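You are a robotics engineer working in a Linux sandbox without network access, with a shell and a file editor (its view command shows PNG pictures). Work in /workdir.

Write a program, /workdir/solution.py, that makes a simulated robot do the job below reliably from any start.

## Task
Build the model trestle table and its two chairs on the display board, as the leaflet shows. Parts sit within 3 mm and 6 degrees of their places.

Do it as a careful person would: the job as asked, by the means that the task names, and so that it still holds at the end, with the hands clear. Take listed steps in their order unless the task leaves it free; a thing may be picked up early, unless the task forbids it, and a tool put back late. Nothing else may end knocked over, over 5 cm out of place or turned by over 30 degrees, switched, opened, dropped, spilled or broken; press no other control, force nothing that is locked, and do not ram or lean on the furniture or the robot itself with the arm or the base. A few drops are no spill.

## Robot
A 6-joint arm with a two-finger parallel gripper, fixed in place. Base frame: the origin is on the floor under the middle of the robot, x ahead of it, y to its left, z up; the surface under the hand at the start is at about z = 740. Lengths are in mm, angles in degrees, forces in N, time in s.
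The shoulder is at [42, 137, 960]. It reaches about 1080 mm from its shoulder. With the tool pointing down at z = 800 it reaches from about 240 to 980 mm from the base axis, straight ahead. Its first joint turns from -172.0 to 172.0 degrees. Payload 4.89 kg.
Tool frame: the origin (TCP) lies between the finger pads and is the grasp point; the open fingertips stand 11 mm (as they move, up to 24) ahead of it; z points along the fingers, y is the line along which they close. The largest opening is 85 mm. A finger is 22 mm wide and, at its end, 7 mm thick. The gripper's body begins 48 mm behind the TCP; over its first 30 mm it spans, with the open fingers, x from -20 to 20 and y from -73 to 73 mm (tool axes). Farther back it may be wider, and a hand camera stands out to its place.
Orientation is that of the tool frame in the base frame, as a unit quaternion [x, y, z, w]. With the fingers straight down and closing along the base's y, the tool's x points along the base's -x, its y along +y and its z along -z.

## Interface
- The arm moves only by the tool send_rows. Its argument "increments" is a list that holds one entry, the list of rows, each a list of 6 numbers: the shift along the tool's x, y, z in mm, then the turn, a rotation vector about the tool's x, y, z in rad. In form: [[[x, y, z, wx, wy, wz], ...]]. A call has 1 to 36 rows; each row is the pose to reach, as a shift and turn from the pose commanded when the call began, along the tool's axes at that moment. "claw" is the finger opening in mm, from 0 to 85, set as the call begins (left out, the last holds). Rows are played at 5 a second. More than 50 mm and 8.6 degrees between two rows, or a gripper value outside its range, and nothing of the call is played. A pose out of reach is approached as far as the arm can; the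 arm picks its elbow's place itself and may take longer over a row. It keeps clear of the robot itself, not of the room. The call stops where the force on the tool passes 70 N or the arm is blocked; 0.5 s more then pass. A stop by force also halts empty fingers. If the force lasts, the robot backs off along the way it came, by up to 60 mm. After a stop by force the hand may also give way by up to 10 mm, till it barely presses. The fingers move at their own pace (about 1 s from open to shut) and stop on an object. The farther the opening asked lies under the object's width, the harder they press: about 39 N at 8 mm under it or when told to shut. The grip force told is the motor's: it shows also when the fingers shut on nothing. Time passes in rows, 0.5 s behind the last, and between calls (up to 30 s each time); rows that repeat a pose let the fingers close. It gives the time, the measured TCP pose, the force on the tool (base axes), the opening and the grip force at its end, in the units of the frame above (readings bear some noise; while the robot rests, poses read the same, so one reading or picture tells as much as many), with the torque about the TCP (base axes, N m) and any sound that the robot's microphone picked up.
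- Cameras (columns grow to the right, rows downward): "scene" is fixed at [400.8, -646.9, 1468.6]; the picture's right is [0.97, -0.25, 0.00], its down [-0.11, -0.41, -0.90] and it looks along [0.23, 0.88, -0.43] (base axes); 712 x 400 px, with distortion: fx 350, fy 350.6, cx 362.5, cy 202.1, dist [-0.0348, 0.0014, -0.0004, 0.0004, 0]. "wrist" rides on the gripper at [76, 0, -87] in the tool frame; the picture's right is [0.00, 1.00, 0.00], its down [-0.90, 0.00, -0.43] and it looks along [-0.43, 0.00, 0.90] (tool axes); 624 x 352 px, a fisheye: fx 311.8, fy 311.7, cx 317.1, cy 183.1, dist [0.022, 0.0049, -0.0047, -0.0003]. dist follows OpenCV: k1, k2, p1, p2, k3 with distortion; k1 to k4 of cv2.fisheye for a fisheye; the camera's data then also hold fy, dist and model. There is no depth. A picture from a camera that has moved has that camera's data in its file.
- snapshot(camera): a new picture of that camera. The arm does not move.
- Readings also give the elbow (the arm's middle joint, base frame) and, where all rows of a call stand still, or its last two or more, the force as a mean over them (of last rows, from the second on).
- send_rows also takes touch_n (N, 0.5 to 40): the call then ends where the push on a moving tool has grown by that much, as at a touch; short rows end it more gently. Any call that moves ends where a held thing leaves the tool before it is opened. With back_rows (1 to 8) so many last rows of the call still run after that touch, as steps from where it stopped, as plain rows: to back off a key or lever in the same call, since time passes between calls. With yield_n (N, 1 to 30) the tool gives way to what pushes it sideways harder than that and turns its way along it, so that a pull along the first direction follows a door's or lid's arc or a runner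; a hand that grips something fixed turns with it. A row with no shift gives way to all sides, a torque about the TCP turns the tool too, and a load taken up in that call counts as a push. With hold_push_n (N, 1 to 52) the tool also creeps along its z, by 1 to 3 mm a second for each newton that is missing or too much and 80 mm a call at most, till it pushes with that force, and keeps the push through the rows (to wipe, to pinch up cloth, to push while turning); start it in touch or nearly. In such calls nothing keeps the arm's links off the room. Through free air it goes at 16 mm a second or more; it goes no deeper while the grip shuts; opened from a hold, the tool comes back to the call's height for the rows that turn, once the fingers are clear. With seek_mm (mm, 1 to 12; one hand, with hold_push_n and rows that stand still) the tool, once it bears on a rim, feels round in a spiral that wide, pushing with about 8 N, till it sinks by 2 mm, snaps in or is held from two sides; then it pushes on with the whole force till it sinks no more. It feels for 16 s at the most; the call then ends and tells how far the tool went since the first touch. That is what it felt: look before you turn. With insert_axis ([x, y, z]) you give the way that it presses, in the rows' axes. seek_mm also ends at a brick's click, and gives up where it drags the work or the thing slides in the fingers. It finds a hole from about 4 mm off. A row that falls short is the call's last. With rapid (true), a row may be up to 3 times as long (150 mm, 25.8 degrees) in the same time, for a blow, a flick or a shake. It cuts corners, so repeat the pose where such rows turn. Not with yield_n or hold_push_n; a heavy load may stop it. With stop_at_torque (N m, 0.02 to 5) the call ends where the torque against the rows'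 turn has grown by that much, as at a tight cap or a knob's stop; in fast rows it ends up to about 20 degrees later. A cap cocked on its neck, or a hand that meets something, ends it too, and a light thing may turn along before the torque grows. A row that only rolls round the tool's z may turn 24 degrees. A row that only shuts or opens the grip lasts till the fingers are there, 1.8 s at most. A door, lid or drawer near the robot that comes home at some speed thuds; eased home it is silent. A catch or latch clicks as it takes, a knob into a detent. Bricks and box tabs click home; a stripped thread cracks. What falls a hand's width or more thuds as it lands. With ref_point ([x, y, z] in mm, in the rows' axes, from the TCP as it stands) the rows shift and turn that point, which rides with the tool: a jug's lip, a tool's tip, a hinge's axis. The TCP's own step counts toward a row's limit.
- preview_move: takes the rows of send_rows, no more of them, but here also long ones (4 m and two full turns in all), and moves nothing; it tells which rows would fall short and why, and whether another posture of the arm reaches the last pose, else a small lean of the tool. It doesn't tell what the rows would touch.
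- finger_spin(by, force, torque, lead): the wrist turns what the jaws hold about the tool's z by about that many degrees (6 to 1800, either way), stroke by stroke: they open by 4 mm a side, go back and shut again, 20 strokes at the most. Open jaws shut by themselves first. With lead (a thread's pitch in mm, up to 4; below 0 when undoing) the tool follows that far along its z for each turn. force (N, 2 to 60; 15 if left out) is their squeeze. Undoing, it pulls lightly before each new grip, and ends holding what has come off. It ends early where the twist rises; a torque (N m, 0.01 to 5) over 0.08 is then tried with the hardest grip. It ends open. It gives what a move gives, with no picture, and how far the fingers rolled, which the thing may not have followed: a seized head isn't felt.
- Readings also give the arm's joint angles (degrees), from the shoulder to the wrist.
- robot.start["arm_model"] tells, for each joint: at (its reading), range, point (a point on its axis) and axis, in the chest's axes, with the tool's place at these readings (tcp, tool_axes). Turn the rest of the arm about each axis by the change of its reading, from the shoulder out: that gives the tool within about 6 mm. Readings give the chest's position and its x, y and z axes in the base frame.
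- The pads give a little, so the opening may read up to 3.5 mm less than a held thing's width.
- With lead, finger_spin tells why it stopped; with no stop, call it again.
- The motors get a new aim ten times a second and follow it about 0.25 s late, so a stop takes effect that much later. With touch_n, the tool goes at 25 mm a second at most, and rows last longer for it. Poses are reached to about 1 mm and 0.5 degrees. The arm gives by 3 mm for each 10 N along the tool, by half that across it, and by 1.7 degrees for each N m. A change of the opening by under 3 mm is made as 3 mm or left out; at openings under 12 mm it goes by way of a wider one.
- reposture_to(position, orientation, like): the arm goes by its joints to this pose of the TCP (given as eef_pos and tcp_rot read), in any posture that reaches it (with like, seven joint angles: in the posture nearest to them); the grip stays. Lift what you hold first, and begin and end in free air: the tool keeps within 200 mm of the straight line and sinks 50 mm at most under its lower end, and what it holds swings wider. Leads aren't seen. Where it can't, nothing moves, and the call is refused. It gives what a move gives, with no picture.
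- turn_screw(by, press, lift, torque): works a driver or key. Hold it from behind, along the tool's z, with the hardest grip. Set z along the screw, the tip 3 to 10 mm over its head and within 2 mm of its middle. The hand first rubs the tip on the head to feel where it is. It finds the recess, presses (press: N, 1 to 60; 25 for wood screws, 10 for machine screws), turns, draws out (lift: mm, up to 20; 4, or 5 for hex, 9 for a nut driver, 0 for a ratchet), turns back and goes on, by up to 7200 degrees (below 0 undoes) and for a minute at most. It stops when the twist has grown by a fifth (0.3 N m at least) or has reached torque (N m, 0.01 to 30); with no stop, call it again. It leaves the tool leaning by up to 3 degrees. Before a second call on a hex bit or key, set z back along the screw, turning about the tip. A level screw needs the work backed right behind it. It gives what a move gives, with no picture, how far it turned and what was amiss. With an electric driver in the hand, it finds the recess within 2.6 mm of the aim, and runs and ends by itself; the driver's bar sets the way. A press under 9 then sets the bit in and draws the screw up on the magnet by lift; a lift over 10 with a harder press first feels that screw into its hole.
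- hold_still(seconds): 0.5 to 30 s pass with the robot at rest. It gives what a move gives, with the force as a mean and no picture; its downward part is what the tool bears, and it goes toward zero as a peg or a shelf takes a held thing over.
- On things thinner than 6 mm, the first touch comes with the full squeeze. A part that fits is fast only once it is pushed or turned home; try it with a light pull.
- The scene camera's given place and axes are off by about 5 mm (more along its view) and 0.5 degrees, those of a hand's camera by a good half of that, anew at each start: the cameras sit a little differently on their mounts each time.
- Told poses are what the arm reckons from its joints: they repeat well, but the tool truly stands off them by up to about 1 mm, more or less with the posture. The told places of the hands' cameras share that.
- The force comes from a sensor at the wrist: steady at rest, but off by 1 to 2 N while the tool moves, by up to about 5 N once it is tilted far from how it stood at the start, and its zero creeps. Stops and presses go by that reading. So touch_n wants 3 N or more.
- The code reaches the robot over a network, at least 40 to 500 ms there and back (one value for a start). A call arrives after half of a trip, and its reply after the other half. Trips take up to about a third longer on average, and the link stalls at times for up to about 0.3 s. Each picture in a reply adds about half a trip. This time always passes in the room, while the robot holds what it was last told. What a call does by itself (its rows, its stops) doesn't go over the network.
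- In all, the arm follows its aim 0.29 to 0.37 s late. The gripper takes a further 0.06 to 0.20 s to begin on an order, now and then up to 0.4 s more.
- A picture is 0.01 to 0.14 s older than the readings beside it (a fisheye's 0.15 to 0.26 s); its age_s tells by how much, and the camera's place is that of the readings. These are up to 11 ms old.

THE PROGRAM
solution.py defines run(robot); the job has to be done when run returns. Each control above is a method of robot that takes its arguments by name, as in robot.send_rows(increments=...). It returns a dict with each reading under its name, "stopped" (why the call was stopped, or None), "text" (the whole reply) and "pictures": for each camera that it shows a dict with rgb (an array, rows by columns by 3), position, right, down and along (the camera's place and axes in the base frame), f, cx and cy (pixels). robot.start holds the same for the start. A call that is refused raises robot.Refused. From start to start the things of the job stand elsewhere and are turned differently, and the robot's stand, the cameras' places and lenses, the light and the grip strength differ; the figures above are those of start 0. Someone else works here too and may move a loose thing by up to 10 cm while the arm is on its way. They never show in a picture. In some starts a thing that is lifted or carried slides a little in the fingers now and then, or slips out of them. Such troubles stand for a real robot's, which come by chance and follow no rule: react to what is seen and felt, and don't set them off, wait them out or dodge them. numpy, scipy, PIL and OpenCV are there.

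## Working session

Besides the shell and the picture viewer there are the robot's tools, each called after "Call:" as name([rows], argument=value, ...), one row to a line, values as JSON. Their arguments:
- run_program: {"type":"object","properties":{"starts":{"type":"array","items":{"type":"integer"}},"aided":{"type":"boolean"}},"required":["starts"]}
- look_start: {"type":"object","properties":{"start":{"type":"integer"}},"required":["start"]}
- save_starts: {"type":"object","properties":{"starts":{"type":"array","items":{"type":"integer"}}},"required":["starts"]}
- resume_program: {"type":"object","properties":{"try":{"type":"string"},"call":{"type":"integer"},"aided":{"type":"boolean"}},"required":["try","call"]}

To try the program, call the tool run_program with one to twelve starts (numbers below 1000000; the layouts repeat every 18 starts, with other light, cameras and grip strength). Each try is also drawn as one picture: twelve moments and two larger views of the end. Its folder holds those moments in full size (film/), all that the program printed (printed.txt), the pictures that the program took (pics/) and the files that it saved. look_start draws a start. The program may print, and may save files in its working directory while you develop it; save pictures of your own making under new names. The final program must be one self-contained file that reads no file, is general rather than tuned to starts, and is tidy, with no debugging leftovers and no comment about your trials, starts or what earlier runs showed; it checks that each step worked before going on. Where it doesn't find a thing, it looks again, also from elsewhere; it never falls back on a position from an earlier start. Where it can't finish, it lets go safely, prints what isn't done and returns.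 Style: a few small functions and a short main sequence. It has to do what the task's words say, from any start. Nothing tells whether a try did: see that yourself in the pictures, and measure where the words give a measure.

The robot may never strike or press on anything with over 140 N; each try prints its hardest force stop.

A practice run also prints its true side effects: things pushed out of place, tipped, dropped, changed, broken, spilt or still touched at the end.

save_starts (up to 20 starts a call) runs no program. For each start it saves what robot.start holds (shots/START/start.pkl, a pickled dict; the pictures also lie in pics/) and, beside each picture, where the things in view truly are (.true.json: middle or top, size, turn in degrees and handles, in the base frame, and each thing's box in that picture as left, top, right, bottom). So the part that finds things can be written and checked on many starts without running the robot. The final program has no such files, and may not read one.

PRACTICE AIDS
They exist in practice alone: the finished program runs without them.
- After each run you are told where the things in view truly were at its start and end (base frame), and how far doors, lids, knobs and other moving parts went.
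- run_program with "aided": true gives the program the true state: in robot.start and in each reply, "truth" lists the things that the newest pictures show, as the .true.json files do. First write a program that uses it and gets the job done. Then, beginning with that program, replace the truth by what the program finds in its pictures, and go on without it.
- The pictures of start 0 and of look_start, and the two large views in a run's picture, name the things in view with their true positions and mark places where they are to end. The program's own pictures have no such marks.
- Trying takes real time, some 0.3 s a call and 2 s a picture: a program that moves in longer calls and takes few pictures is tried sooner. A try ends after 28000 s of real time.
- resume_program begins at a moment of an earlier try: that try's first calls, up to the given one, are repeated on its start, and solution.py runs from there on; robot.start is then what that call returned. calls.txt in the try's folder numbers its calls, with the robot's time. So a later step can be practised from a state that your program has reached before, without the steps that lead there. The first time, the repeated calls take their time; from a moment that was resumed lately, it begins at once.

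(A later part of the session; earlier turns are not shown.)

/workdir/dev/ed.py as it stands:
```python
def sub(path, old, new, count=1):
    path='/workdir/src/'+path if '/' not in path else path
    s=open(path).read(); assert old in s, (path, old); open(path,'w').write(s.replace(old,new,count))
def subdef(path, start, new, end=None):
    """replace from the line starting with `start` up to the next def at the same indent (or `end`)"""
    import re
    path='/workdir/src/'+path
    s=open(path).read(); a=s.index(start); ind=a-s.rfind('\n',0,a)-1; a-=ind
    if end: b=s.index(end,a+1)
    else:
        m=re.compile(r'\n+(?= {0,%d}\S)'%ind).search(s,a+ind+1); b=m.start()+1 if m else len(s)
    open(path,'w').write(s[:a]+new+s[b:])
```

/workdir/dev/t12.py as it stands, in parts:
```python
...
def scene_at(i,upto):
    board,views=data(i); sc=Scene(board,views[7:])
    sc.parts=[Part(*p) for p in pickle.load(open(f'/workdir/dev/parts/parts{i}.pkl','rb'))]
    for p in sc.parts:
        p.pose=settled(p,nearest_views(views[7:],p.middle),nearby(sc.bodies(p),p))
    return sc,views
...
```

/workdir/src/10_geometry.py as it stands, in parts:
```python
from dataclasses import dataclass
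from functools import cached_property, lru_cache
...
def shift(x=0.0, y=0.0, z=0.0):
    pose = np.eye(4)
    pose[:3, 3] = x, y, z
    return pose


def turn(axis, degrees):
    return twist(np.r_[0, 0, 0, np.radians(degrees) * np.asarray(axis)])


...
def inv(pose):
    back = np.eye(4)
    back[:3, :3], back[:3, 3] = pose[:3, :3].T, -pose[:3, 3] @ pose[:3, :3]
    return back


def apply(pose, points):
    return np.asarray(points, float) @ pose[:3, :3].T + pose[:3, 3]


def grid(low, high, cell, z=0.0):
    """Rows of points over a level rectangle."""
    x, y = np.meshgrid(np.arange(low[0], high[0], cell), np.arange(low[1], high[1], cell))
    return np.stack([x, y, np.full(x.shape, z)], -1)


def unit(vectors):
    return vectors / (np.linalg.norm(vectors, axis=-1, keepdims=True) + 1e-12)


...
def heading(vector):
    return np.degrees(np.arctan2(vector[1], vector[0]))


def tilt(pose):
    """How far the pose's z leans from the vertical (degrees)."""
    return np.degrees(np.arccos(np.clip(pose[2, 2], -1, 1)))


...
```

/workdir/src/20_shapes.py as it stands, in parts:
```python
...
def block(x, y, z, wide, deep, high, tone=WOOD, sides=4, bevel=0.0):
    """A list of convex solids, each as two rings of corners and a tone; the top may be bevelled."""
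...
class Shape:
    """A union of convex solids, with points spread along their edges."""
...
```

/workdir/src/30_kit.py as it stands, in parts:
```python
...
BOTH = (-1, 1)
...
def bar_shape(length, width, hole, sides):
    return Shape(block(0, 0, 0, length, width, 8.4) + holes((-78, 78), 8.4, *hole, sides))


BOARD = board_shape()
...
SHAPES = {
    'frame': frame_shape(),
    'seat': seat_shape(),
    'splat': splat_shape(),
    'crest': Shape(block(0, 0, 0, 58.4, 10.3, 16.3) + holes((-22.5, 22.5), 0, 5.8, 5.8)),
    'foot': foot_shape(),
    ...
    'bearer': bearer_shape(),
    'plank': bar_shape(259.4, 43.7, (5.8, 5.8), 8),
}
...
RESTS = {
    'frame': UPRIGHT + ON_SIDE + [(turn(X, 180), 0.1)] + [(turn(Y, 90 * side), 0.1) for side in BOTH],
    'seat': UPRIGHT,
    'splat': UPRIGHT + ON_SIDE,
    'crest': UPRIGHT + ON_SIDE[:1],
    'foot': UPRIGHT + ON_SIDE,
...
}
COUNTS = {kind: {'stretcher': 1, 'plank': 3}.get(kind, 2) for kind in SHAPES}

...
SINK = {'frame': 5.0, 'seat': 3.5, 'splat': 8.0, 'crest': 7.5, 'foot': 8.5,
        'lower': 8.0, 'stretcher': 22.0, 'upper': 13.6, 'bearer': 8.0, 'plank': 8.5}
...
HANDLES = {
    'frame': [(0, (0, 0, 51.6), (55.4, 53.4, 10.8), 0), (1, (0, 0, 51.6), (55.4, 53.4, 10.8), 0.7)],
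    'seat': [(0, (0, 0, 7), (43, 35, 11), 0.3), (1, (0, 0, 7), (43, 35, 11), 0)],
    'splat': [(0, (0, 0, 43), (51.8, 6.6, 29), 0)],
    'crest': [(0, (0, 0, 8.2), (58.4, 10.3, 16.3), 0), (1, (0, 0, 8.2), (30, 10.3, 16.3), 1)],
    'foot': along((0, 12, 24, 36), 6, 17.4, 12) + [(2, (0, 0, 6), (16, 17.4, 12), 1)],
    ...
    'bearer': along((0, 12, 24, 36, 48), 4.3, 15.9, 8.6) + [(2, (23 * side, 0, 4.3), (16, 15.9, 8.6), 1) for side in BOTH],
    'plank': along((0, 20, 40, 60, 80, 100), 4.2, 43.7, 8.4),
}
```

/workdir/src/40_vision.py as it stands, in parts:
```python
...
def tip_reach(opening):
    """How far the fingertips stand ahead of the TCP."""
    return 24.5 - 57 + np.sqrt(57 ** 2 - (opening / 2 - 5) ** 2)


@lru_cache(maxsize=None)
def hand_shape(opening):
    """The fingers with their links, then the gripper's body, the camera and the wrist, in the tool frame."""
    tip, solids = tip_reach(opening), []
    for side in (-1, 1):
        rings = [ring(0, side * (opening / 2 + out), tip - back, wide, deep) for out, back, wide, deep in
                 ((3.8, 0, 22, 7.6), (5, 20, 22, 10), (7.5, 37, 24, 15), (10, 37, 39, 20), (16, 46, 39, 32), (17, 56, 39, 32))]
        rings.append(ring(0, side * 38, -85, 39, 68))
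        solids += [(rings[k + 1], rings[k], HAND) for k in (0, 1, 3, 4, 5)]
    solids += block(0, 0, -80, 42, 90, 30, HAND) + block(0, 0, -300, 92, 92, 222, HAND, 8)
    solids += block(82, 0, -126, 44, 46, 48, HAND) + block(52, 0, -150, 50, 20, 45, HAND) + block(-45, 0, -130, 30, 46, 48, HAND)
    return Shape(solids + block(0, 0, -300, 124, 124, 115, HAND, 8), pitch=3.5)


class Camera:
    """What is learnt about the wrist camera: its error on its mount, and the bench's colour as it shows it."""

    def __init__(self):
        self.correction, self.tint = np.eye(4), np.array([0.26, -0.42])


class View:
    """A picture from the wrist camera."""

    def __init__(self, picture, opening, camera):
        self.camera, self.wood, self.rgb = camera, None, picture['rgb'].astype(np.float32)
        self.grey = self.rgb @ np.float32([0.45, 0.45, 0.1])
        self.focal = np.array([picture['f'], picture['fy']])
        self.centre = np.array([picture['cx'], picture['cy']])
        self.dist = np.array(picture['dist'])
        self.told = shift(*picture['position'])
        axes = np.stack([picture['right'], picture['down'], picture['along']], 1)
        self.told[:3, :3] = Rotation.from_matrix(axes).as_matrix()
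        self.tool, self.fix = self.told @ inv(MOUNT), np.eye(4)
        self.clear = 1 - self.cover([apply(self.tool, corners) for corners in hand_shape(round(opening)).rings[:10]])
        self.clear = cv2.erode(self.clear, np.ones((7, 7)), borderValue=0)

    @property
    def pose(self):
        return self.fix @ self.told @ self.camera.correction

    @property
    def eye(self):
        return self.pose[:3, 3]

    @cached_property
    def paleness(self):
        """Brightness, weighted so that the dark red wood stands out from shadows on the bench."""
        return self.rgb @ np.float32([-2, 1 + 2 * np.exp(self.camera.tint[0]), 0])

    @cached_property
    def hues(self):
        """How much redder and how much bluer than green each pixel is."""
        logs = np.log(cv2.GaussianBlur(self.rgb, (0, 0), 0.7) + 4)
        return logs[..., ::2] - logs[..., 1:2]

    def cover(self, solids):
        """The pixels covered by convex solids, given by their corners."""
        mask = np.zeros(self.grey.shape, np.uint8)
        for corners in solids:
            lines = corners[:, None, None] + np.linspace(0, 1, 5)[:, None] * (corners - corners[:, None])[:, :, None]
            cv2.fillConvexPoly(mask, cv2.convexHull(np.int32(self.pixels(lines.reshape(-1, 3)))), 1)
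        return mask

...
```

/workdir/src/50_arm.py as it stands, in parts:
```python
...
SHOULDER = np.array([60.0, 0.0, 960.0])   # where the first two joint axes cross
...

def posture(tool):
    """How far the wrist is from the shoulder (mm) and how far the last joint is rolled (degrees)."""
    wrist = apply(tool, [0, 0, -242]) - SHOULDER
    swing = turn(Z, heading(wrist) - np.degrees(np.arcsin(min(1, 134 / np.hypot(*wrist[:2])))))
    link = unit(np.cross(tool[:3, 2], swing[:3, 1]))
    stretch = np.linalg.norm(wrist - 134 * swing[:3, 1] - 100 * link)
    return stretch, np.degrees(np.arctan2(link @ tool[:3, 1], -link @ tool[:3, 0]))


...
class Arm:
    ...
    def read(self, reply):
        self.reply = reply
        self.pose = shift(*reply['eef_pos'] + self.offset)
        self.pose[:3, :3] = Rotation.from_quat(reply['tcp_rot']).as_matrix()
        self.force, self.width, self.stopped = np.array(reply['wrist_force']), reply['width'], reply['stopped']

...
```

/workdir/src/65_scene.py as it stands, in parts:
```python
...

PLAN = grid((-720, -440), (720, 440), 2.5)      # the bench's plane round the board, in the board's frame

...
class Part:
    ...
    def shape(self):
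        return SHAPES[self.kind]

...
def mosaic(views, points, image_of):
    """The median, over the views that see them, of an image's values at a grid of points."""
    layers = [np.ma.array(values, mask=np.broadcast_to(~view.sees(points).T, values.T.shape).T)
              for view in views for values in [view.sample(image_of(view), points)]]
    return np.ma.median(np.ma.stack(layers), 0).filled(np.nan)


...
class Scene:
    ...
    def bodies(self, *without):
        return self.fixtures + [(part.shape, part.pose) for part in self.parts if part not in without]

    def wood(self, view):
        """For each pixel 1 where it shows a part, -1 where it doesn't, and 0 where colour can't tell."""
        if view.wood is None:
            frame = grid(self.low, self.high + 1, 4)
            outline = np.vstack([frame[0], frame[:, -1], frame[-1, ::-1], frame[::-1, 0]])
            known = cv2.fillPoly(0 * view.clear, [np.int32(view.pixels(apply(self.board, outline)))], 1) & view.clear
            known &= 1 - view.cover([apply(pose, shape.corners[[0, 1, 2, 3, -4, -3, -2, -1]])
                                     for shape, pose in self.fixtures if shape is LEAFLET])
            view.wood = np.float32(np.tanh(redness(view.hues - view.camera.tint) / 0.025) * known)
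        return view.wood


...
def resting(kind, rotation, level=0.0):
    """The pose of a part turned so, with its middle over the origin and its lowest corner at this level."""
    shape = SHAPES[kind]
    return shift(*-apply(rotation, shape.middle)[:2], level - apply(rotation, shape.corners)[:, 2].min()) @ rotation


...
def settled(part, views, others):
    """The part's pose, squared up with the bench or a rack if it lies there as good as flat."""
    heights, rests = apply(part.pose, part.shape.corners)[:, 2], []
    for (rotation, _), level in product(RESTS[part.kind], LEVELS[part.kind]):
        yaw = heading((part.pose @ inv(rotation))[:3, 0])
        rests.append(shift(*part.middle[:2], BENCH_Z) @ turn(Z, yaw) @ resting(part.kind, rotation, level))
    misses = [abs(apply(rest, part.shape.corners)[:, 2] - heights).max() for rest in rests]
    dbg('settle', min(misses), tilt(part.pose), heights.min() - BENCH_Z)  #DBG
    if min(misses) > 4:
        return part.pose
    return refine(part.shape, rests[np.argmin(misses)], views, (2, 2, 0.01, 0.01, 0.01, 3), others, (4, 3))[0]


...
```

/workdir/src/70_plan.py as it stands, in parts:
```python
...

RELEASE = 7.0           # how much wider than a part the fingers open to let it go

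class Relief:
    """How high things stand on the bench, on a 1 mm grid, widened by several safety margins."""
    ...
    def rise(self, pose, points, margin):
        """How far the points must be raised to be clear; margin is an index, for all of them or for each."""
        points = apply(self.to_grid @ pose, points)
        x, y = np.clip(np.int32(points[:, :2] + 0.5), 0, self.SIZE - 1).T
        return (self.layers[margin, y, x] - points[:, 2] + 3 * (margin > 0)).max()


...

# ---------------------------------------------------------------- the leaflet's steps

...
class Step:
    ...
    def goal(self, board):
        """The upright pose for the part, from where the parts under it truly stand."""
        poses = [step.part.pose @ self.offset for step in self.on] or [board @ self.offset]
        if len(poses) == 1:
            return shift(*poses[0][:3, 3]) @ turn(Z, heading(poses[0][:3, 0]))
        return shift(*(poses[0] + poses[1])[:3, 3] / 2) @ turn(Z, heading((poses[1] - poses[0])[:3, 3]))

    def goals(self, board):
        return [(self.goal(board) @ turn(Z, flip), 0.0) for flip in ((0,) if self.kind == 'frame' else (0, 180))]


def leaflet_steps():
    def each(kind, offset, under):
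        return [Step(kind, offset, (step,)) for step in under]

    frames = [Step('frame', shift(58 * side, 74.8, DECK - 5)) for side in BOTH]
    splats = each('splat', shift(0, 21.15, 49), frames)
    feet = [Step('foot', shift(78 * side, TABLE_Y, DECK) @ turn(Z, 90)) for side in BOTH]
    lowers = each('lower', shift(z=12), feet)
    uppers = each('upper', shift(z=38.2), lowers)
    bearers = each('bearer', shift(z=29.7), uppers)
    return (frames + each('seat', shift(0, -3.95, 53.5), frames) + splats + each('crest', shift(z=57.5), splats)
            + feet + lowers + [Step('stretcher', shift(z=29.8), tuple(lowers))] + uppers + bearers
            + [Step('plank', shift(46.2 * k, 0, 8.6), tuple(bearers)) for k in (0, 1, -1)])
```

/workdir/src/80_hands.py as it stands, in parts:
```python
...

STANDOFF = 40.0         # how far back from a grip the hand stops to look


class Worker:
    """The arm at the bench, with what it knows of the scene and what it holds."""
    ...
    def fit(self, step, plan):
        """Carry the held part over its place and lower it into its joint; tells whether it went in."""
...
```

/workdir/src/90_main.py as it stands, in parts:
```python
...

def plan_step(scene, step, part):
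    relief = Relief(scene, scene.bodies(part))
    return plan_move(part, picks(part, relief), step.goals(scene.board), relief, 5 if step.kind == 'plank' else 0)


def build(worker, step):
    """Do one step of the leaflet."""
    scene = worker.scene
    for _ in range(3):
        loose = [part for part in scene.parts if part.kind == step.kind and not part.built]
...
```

View /tmp/o.png

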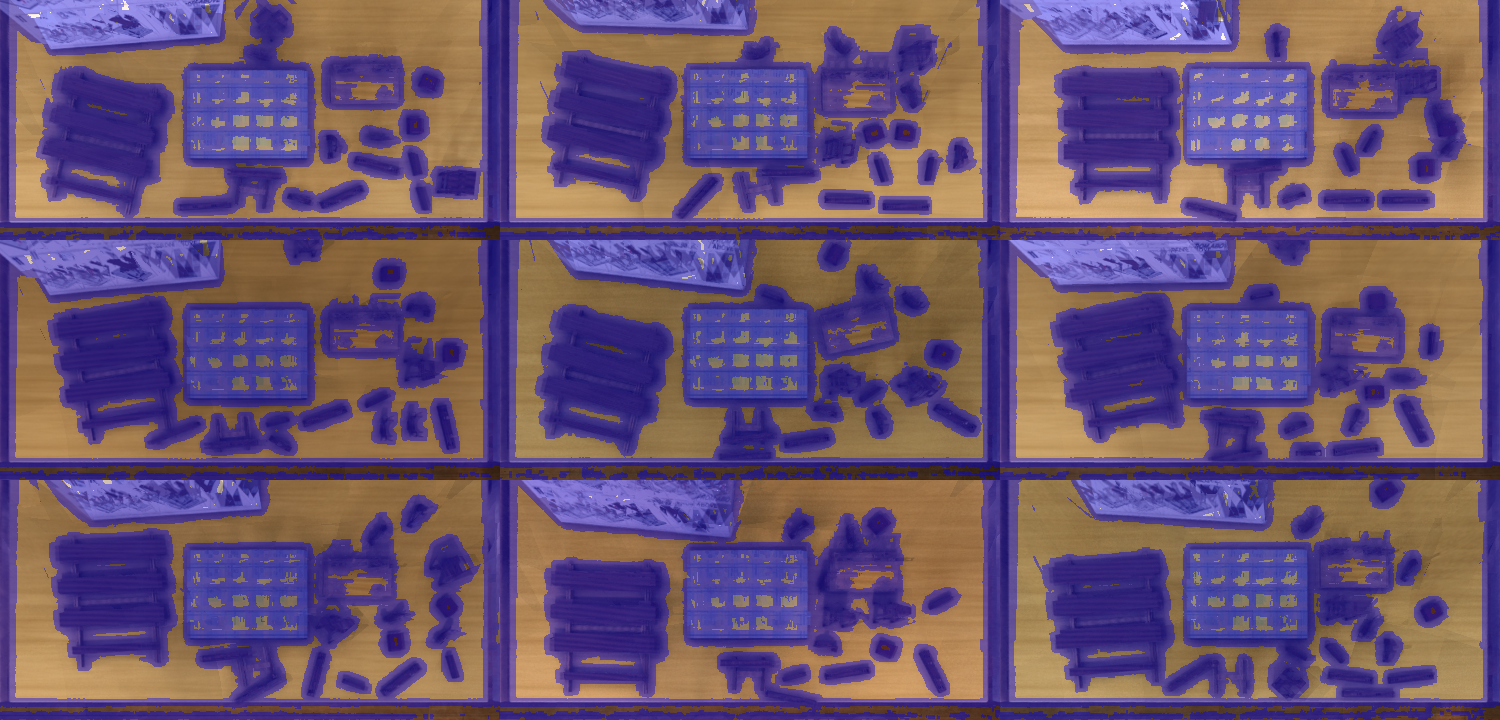

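```bash
cd /workdir && python - <<'EOF'
import sys; sys.path.insert(0,'/workdir/dev')
from ed import *
sub('30_kit.py',"bar_shape(259.4, 43.7, (5.8, 5.8), 8)","bar_shape(259.6, 44.1, (5.8, 5.8), 8)")
sub('30_kit.py',"4.2, 43.7, 8.4),","4.2, 44.1, 8.4),")
sub('30_kit.py',"uppers = each","uppers = each") if 0 else 0
sub('70_plan.py',"shift(z=38.2)","shift(z=38.6)")
subdef('50_arm.py','def posture','''def posture(tools):
    """How far the wrist is from the shoulder (mm) and how far the last joint is rolled (degrees)."""
    x, y, z, point = np.moveaxis(tools[..., :3, :], -1, 0)
    wrist = point - 242 * z - SHOULDER
    swing = np.arctan2(wrist[..., 1], wrist[..., 0]) - np.arcsin(np.minimum(1, 134 / np.hypot(wrist[..., 0], wrist[..., 1])))
    side = np.stack([-np.sin(swing), np.cos(swing), 0 * swing], -1)
    link = unit(np.cross(z, side))
    stretch = np.linalg.norm(wrist - 134 * side - 100 * link, axis=-1)
    return stretch, np.degrees(np.arctan2(np.sum(link * y, -1), -np.sum(link * x, -1)))
''')
sub('40_vision.py','''    def cover(self, solids):''','''    @cached_property
    def roughness(self):
        """The contrast round each pixel."""
        logs = np.log(cv2.GaussianBlur(self.grey, (0, 0), 1) + 8)
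        return cv2.dilate(cv2.morphologyEx(logs, cv2.MORPH_GRADIENT, np.ones((5, 5))), np.ones((7, 7)))

    def cover(self, solids):''')
s=open('src/70_plan.py').read()
a=s.index('@lru_cache(maxsize=None)\ndef sweep'); b=s.index("# ---------------------------------------------------------------- the leaflet's steps")
s=s[:a]+'''@lru_cache(maxsize=None)
def sweep(shut, opening):
    """Points of the hand as it comes in open and shuts, and the margin that each needs."""
    points = np.vstack([hand_shape(shut).points] + [hand_shape(opening).points - back * Z for back in (0, 15, STANDOFF)])
    points = points[points[:, 2] > -260]
    return points, np.int32(points[:, 2] < -30) + (points[:, 2] < -75)


@dataclass
class Plan:
    grip: np.ndarray           # the tool in the part's frame, once the fingers are shut
    approach: np.ndarray       # the same before they shut; closing squares up a part that they meet askew
    width: float               # the part's width between the fingers
    span: float                # the room that it takes there before
    cost: float
    opening: float = 0.0
    goal: np.ndarray = None    # where the part goes
    short: float = 0.0         # how far above that the fingers have to let go


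def grips(part, skews):
    """All the ways to take the part as it lies, whether or not there is room."""
    for axis, middle, size, cost in HANDLES[part.kind]:
        closing, size = np.eye(3)[axis], np.array(size)
        face = np.array(list(product(np.linspace(-0.45, 0.45, 10), repeat=3))) * size * (1 - closing)
        for angle, skew in product(range(0, 360, 5), skews):
            ahead = apply(turn(closing, angle), Y if axis == 2 else -Z)
            if (part.pose[:3, :3] @ ahead)[2] > -0.5:
                continue
            across, extent = np.cross(closing, ahead), min(abs(ahead) @ size / 2, 16)
            askew = shift(*middle) @ turn(part.pose[2, :3], skew) @ shift(*-np.array(middle))
            span = (size[axis] + 30 * np.sin(np.radians(abs(skew)))) / np.cos(np.radians(skew))
            for bite in np.arange(3 - extent, extent + 2.1 * (abs(ahead).max() < 0.99), 1.0 if extent < 7 else 2.0):
                area = np.mean((abs(face @ across) < 11) & (face @ ahead < bite)) * size.prod() / size[axis]
                for side in BOTH * int(area > 45):
                    grip = shift(*middle + ahead * (bite - tip_reach(size[axis])))
                    grip[:3, :3] = np.transpose([side * across, side * closing, ahead])
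                    yield Plan(grip, askew @ grip, size[axis], span, cost + 250 / area + abs(skew) / 4)


def strain(tools, lift):
    """A cost for the arm's posture at these poses and so far above them; infinite out of reach."""
    (low, roll), (high, _) = posture(tools), posture(shift(z=lift) @ tools)
    lean = np.degrees(np.arccos(np.clip(-tools[..., 2, 2], -1, 1)))
    cost = lean / 20 + (lean / 50) ** 2 + (roll / 130) ** 2 + np.maximum(0, low - 795) / 15
    return np.where((np.maximum(low, high) > 812) | (low < 300) | (abs(roll) > 150), np.inf, cost)


def room_to_take(part, plan, relief):
    """How wide the fingers can open for this grip, and a cost if that is tight; None if they don't fit."""
    tool = part.pose @ plan.approach
    for play in (14, 8):
        opening = min(85, plan.span + play)
        points, margin = sweep(round(plan.width), round(opening))
        if relief.rise(tool, points, margin) < -1.2:
            return opening, (play < 14) + 0.7 * (relief.rise(tool, points, margin + 1) > 3)
    return None


def plan_move(part, goals, relief, spare=0.0, skews=(0,)):
    """The best grip for one of the goals (pose, cost), with the fingers stopping up to spare mm short; or None."""
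    plans, best = list(grips(part, skews)), None
    if not plans or not goals:
        return None
    costs = np.array([plan.cost for plan in plans]) + strain(part.pose @ np.array([plan.approach for plan in plans]), 20)
    tools = np.array([goal for goal, _ in goals]) @ np.array([plan.grip for plan in plans])[:, None]
    costs = costs[:, None] + strain(tools, SINK[part.kind] + 20) + [cost for _, cost in goals]
    room = lru_cache(maxsize=None)(lambda k: room_to_take(part, plans[k], relief))
    for cost, k, g in sorted((costs[k, g], k, g) for k in range(len(plans)) for g in np.argsort(costs[k])[:2]):
        if cost >= (best.cost if best else np.inf):
            break
        points, margin = sweep(round(plans[k].width), round(plans[k].span + RELEASE))
        short = max(0.0, relief.rise(tools[k, g], points, margin) + 1)
        if short <= spare and room(k):
            cost += room(k)[1] + 0.4 * short + 0.5 * (relief.rise(tools[k, g], points, margin + 1) > 3 + short)
            if not best or cost < best.cost:
                best = replace(plans[k], cost=cost, opening=room(k)[0], goal=goals[g][0], short=short)
    return best


def surroundings(scene, part, *without, also=()):
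    """The relief of all but this part; a part that lies raised has its rack under and beside it."""
    corners = apply(inv(scene.board) @ part.pose, part.shape.corners)
    low, high = corners.min(0), corners.max(0)
    rack = Shape(block(*(low + high)[:2] / 2, 0, *(high - low)[:2] + 40, np.clip(low[2], 1, 12)), pitch=50)
    return Relief(scene, scene.bodies(part, *without) + [(rack, scene.board)] * int(low[2] > 2) + list(also))


def effort(scene, part, *without, also=()):
    """What it costs to take a part at all."""
    plan = plan_move(part, [(part.pose, 0)], surroundings(scene, part, *without, also=also), np.inf)
    return plan.cost if plan else np.inf


# ---------------------------------------------------------------- free places on the bench

def clearance(scene, views):
    """For each point of the bench's plan, how far the bare bench reaches round it."""
    roughness = mosaic(views, apply(scene.board, PLAN), lambda view: view.roughness)
    inside = ((PLAN[..., :2] > scene.low) & (PLAN[..., :2] < scene.high)).all(2)
    bare = inside & (roughness < np.nanpercentile(roughness[inside], 25) + 0.08)
    bare &= (abs(PLAN[..., :2]) > BOARD.high[:2] + 15).any(2)
    return cv2.distanceTransform(np.uint8(bare), cv2.DIST_L2, 5) * PITCH


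def free_places(scene, kind, rotation, room):
    """For each heading the best bare place (pose, cost) for a part that is turned so."""
    spots, places = PLAN[::6, ::6][room[::6, ::6] > 15], []
    far = np.linalg.norm(apply(scene.board, spots)[:, :2] - SHOULDER[:2], axis=1)
    for yaw in range(0, 360, 15):
        rest = turn(Z, yaw) @ resting(kind, rotation)
        cells = np.int32((spots[:, None] + apply(rest, SHAPES[kind].points[::4]) - PLAN[0, 0]) / PITCH)
        free = room[cells[..., 1].clip(0, len(room) - 1), cells[..., 0].clip(0, room.shape[1] - 1)].min(1)
        costs = 40 / (free.clip(0, 50) + 5) + ((far - 600) / 200) ** 2 + np.where(free < 3, np.inf, 0)
        if len(costs) and np.isfinite(costs.min()):
            places.append((scene.board @ shift(*spots[costs.argmin()]) @ rest, costs.min()))
    return places


def plan_aside(scene, part, room):
    """A move to a bare place that leaves the part upright, or nearer to it than it is."""
    relief, plans = surroundings(scene, part), []
    tipping = [(turn(X, 48 * side), 0.1) for side in BOTH] * (part.kind in BARS)
    for skews in ((0,), (-24, -12, 12, 24)):
        for rotation, oddness in RESTS[part.kind] + tipping:
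            if not oddness or tilt(rotation) < tilt(part.pose) - 20:
                places = [(pose, cost + tilt(rotation) / 15) for pose, cost in free_places(scene, part.kind, rotation, room)]
                plans.append(plan_move(part, places, relief, 3, skews))
        if any(plans):
            return min(filter(None, plans), key=lambda plan: plan.cost)
    return None


'''+s[b:]
s=s.replace("RELEASE = 7.0 ","STANDOFF = 40.0         # how far back from a grip the hand stops to look\nRELEASE = 7.0 ")
open('src/70_plan.py','w').write(s)
sub('10_geometry.py',"import dataclass","import dataclass, replace")
sub('65_scene.py',"PLAN = grid((-720, -440), (720, 440), 2.5)      #","PITCH = 2.5\nPLAN = grid((-720, -440), (720, 440), PITCH)    #")
sub('30_kit.py',"COUNTS = ","BARS = ('foot', 'stretcher', 'bearer')      # these fall upright when they are tipped far enough\nCOUNTS = ")
sub('65_scene.py',"if min(misses) > 4:","if min(misses) > 5:")
sub('80_hands.py',"STANDOFF = 40.0         # how far back from a grip the hand stops to look\n\n\n","")
EOF
cat > dev/t11.py <<'EOF'
from t12 import *
import lib; lib.dbg=lambda *a:0
def desc(p,pl):
    a,b=[round(tilt(q@turn(X,180))) for q in (p.pose@pl.approach,pl.goal@pl.grip)]
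    return f'{p.kind}:c{pl.cost:.1f} w{pl.width:.0f}+{pl.opening-pl.width:.0f} lean{a}/{b} x{pl.grip[0,3]:.0f} s{pl.short:.1f}',max(a,b)
def aside(sc,p,room,out):
    pl=plan_aside(sc,p,room)
    out.append('ASIDE '+(desc(p,pl)[0]+f' to{apply(inv(sc.board),pl.goal[:3,3])[:2].round()} t{tilt(pl.goal):.0f}' if pl else p.kind+' NONE'))
    if pl: p.pose=shift(*pl.goal[:2,3],740)@turn(Z,heading(pl.goal[:3,0]))
for i in map(int,sys.argv[1:]):
    sc,views=scene_at(i,0); t=time.time(); board=sc.board; room=clearance(sc,views[7:])
    out=[]
    for st in leaflet_steps():
        opts=[(plan_step(sc,st,p),p) for p in sc.parts if p.kind==st.kind and not p.built]
        if not opts: out.append(f'{st.kind}:MISSING'); p=Part(st.kind,np.eye(4)); sc.parts.append(p); pl=None
        else:
            pl,p=min(opts,key=lambda o:o[0].cost if o[0] else 1e3)
            for q in in_the_way(sc,p,st.goal(board)): out.append('blocked'); aside(sc,q,room,out)
            if pl is None: aside(sc,p,room,out); pl=plan_step(sc,st,p)
            if pl is None: out.append(f'{st.kind}:NONE')
            else:
                d,l=desc(p,pl)
                if l>6 or pl.cost>4.2 and st.kind!='plank' or pl.cost>7.5: out.append(d)
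        p.pose=st.goal(board); p.built=True; st.part=p
    print(i,round(time.time()-t),'; '.join(out),flush=True)
EOF
python - <<'EOF'
import sys; sys.path.insert(0,'/workdir/dev')
from ed import *
subdef('90_main.py','def plan_step','''def plan_step(scene, step, part):
    return plan_move(part, step.goals(scene.board), surroundings(scene, part), 5 if step.kind == 'plank' else 0)


def in_the_way(scene, part, goal):
    """The loose parts that would be much harder to take once this part stands at its goal."""
    near = [other for other in scene.loose() if other is not part and np.linalg.norm(other.middle - goal[:3, 3]) < 200]
    return [other for other in near if effort(scene, other, part, also=[(part.shape, goal)]) > effort(scene, other) + 3]
''')
sub('65_scene.py','''    def wood(self, view):''','''    def loose(self, kind=None):
        return [part for part in self.parts if not part.built and kind in (None, part.kind)]

    def wood(self, view):''')
EOF
cd dev; export OMP_NUM_THREADS=1 OPENBLAS_NUM_THREADS=1; (python t11.py 0 1 2 3 4 5 6 7 8 > /tmp/a.txt 2>&1 & python t11.py 9 10 11 12 13 14 15 16 17 > /tmp/b.txt 2>&1; wait); cat /tmp/a.txt /tmp/b.txt | cut -c1-600
```

```text
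0 11 upper:c5.8 w59+14 lean20/20 x0 s0.0
1 6 seat:c4.9 w35+14 lean15/15 x-6 s0.0; seat:c5.1 w43+14 lean15/15 x0 s0.0
2 8 frame:c3.4 w55+14 lean20/20 x0 s0.0; blocked; ASIDE upper:c5.0 w59+14 lean0/0 x0 s0.0 to[-195. -170.] t0; upper:c3.6 w14+14 lean15/15 x-5 s0.0; bearer:c2.1 w16+14 lean10/0 x0 s0.0
3 6 lower:c6.6 w8+14 lean15/15 x0 s0.0
4 10 seat:c9.2 w43+14 lean30/30 x0 s0.0; blocked; ASIDE lower:c2.3 w14+14 lean5/5 x-1 s0.0 to[ 540. -185.] t0; upper:c1.7 w14+14 lean16/0 x0 s0.0; ASIDE plank:c15.5 w44+14 lean25/25 x70 s0.0 to[165. 250.] t0; plank:c8.2 w44+14 lean0/0 x100 s4.1
5 8 frame:c4.5 w53+14 lean20/20 x-1 s0.0; seat:c3.4 w43+14 lean10/10 x0 s0.0; ASIDE bearer:c12.3 w9+14 lean0/42 x23 s1.9 to[253. -59.] t48
6 12 blocked; ASIDE upper:c6.6 w59+14 lean5/5 x0 s0.0 to[-180. -185.] t0; upper:c10.6 w59+14 lean15/75 x0 s0.0
7 6 frame:c3.2 w53+14 lean10/10 x-2 s0.0; seat:c5.2 w35+14 lean20/20 x-8 s0.0; upper:c12.3 w59+14 lean12/85 x0 s0.0; bearer:c1.8 w16+14 lean7/0 x0 s0.0
8 9 lower:c5.7 w8+14 lean10/10 x0 s0.0
9 8 seat:c8.7 w35+14 lean35/35 x-16 s0.0; blocked; ASIDE crest:c2.9 w58+14 lean0/0 x0 s0.0 to[-150. -185.] t0; upper:c4.9 w14+14 lean25/25 x-10 s0.0; upper:c5.0 w59+14 lean15/15 x0 s0.0
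10 7 frame:c3.0 w55+14 lean15/15 x0 s0.0; seat:c4.7 w43+14 lean15/15 x0 s0.0; upper:c1.8 w14+14 lean14/0 x0 s0.0
11 8 blocked; ASIDE bearer:c3.6 w16+14 lean0/0 x0 s0.0 to[-390. -215.] t0; seat:c4.0 w35+14 lean10/10 x-4 s0.0
12 9 frame:c2.2 w55+14 lean10/10 x0 s0.0; crest:c4.8 w58+14 lean15/15 x0 s0.0; ASIDE bearer:c13.2 w9+14 lean10/43 x28 s2.0 to[-504. -138.] t48
13 9 
14 6 lower:c2.5 w14+14 lean15/15 x-3 s0.0; bearer:c2.3 w16+14 lean10/0 x0 s0.0; bearer:c2.7 w16+14 lean13/10 x3 s0.0
15 8 
16 8 lower:c2.6 w14+14 lean15/15 x4 s0.0; bearer:MISSING
17 6 ASIDE seat:c16.4 w35+31 lean35/35 x-15 s0.0 to[ 525. -200.] t0
```

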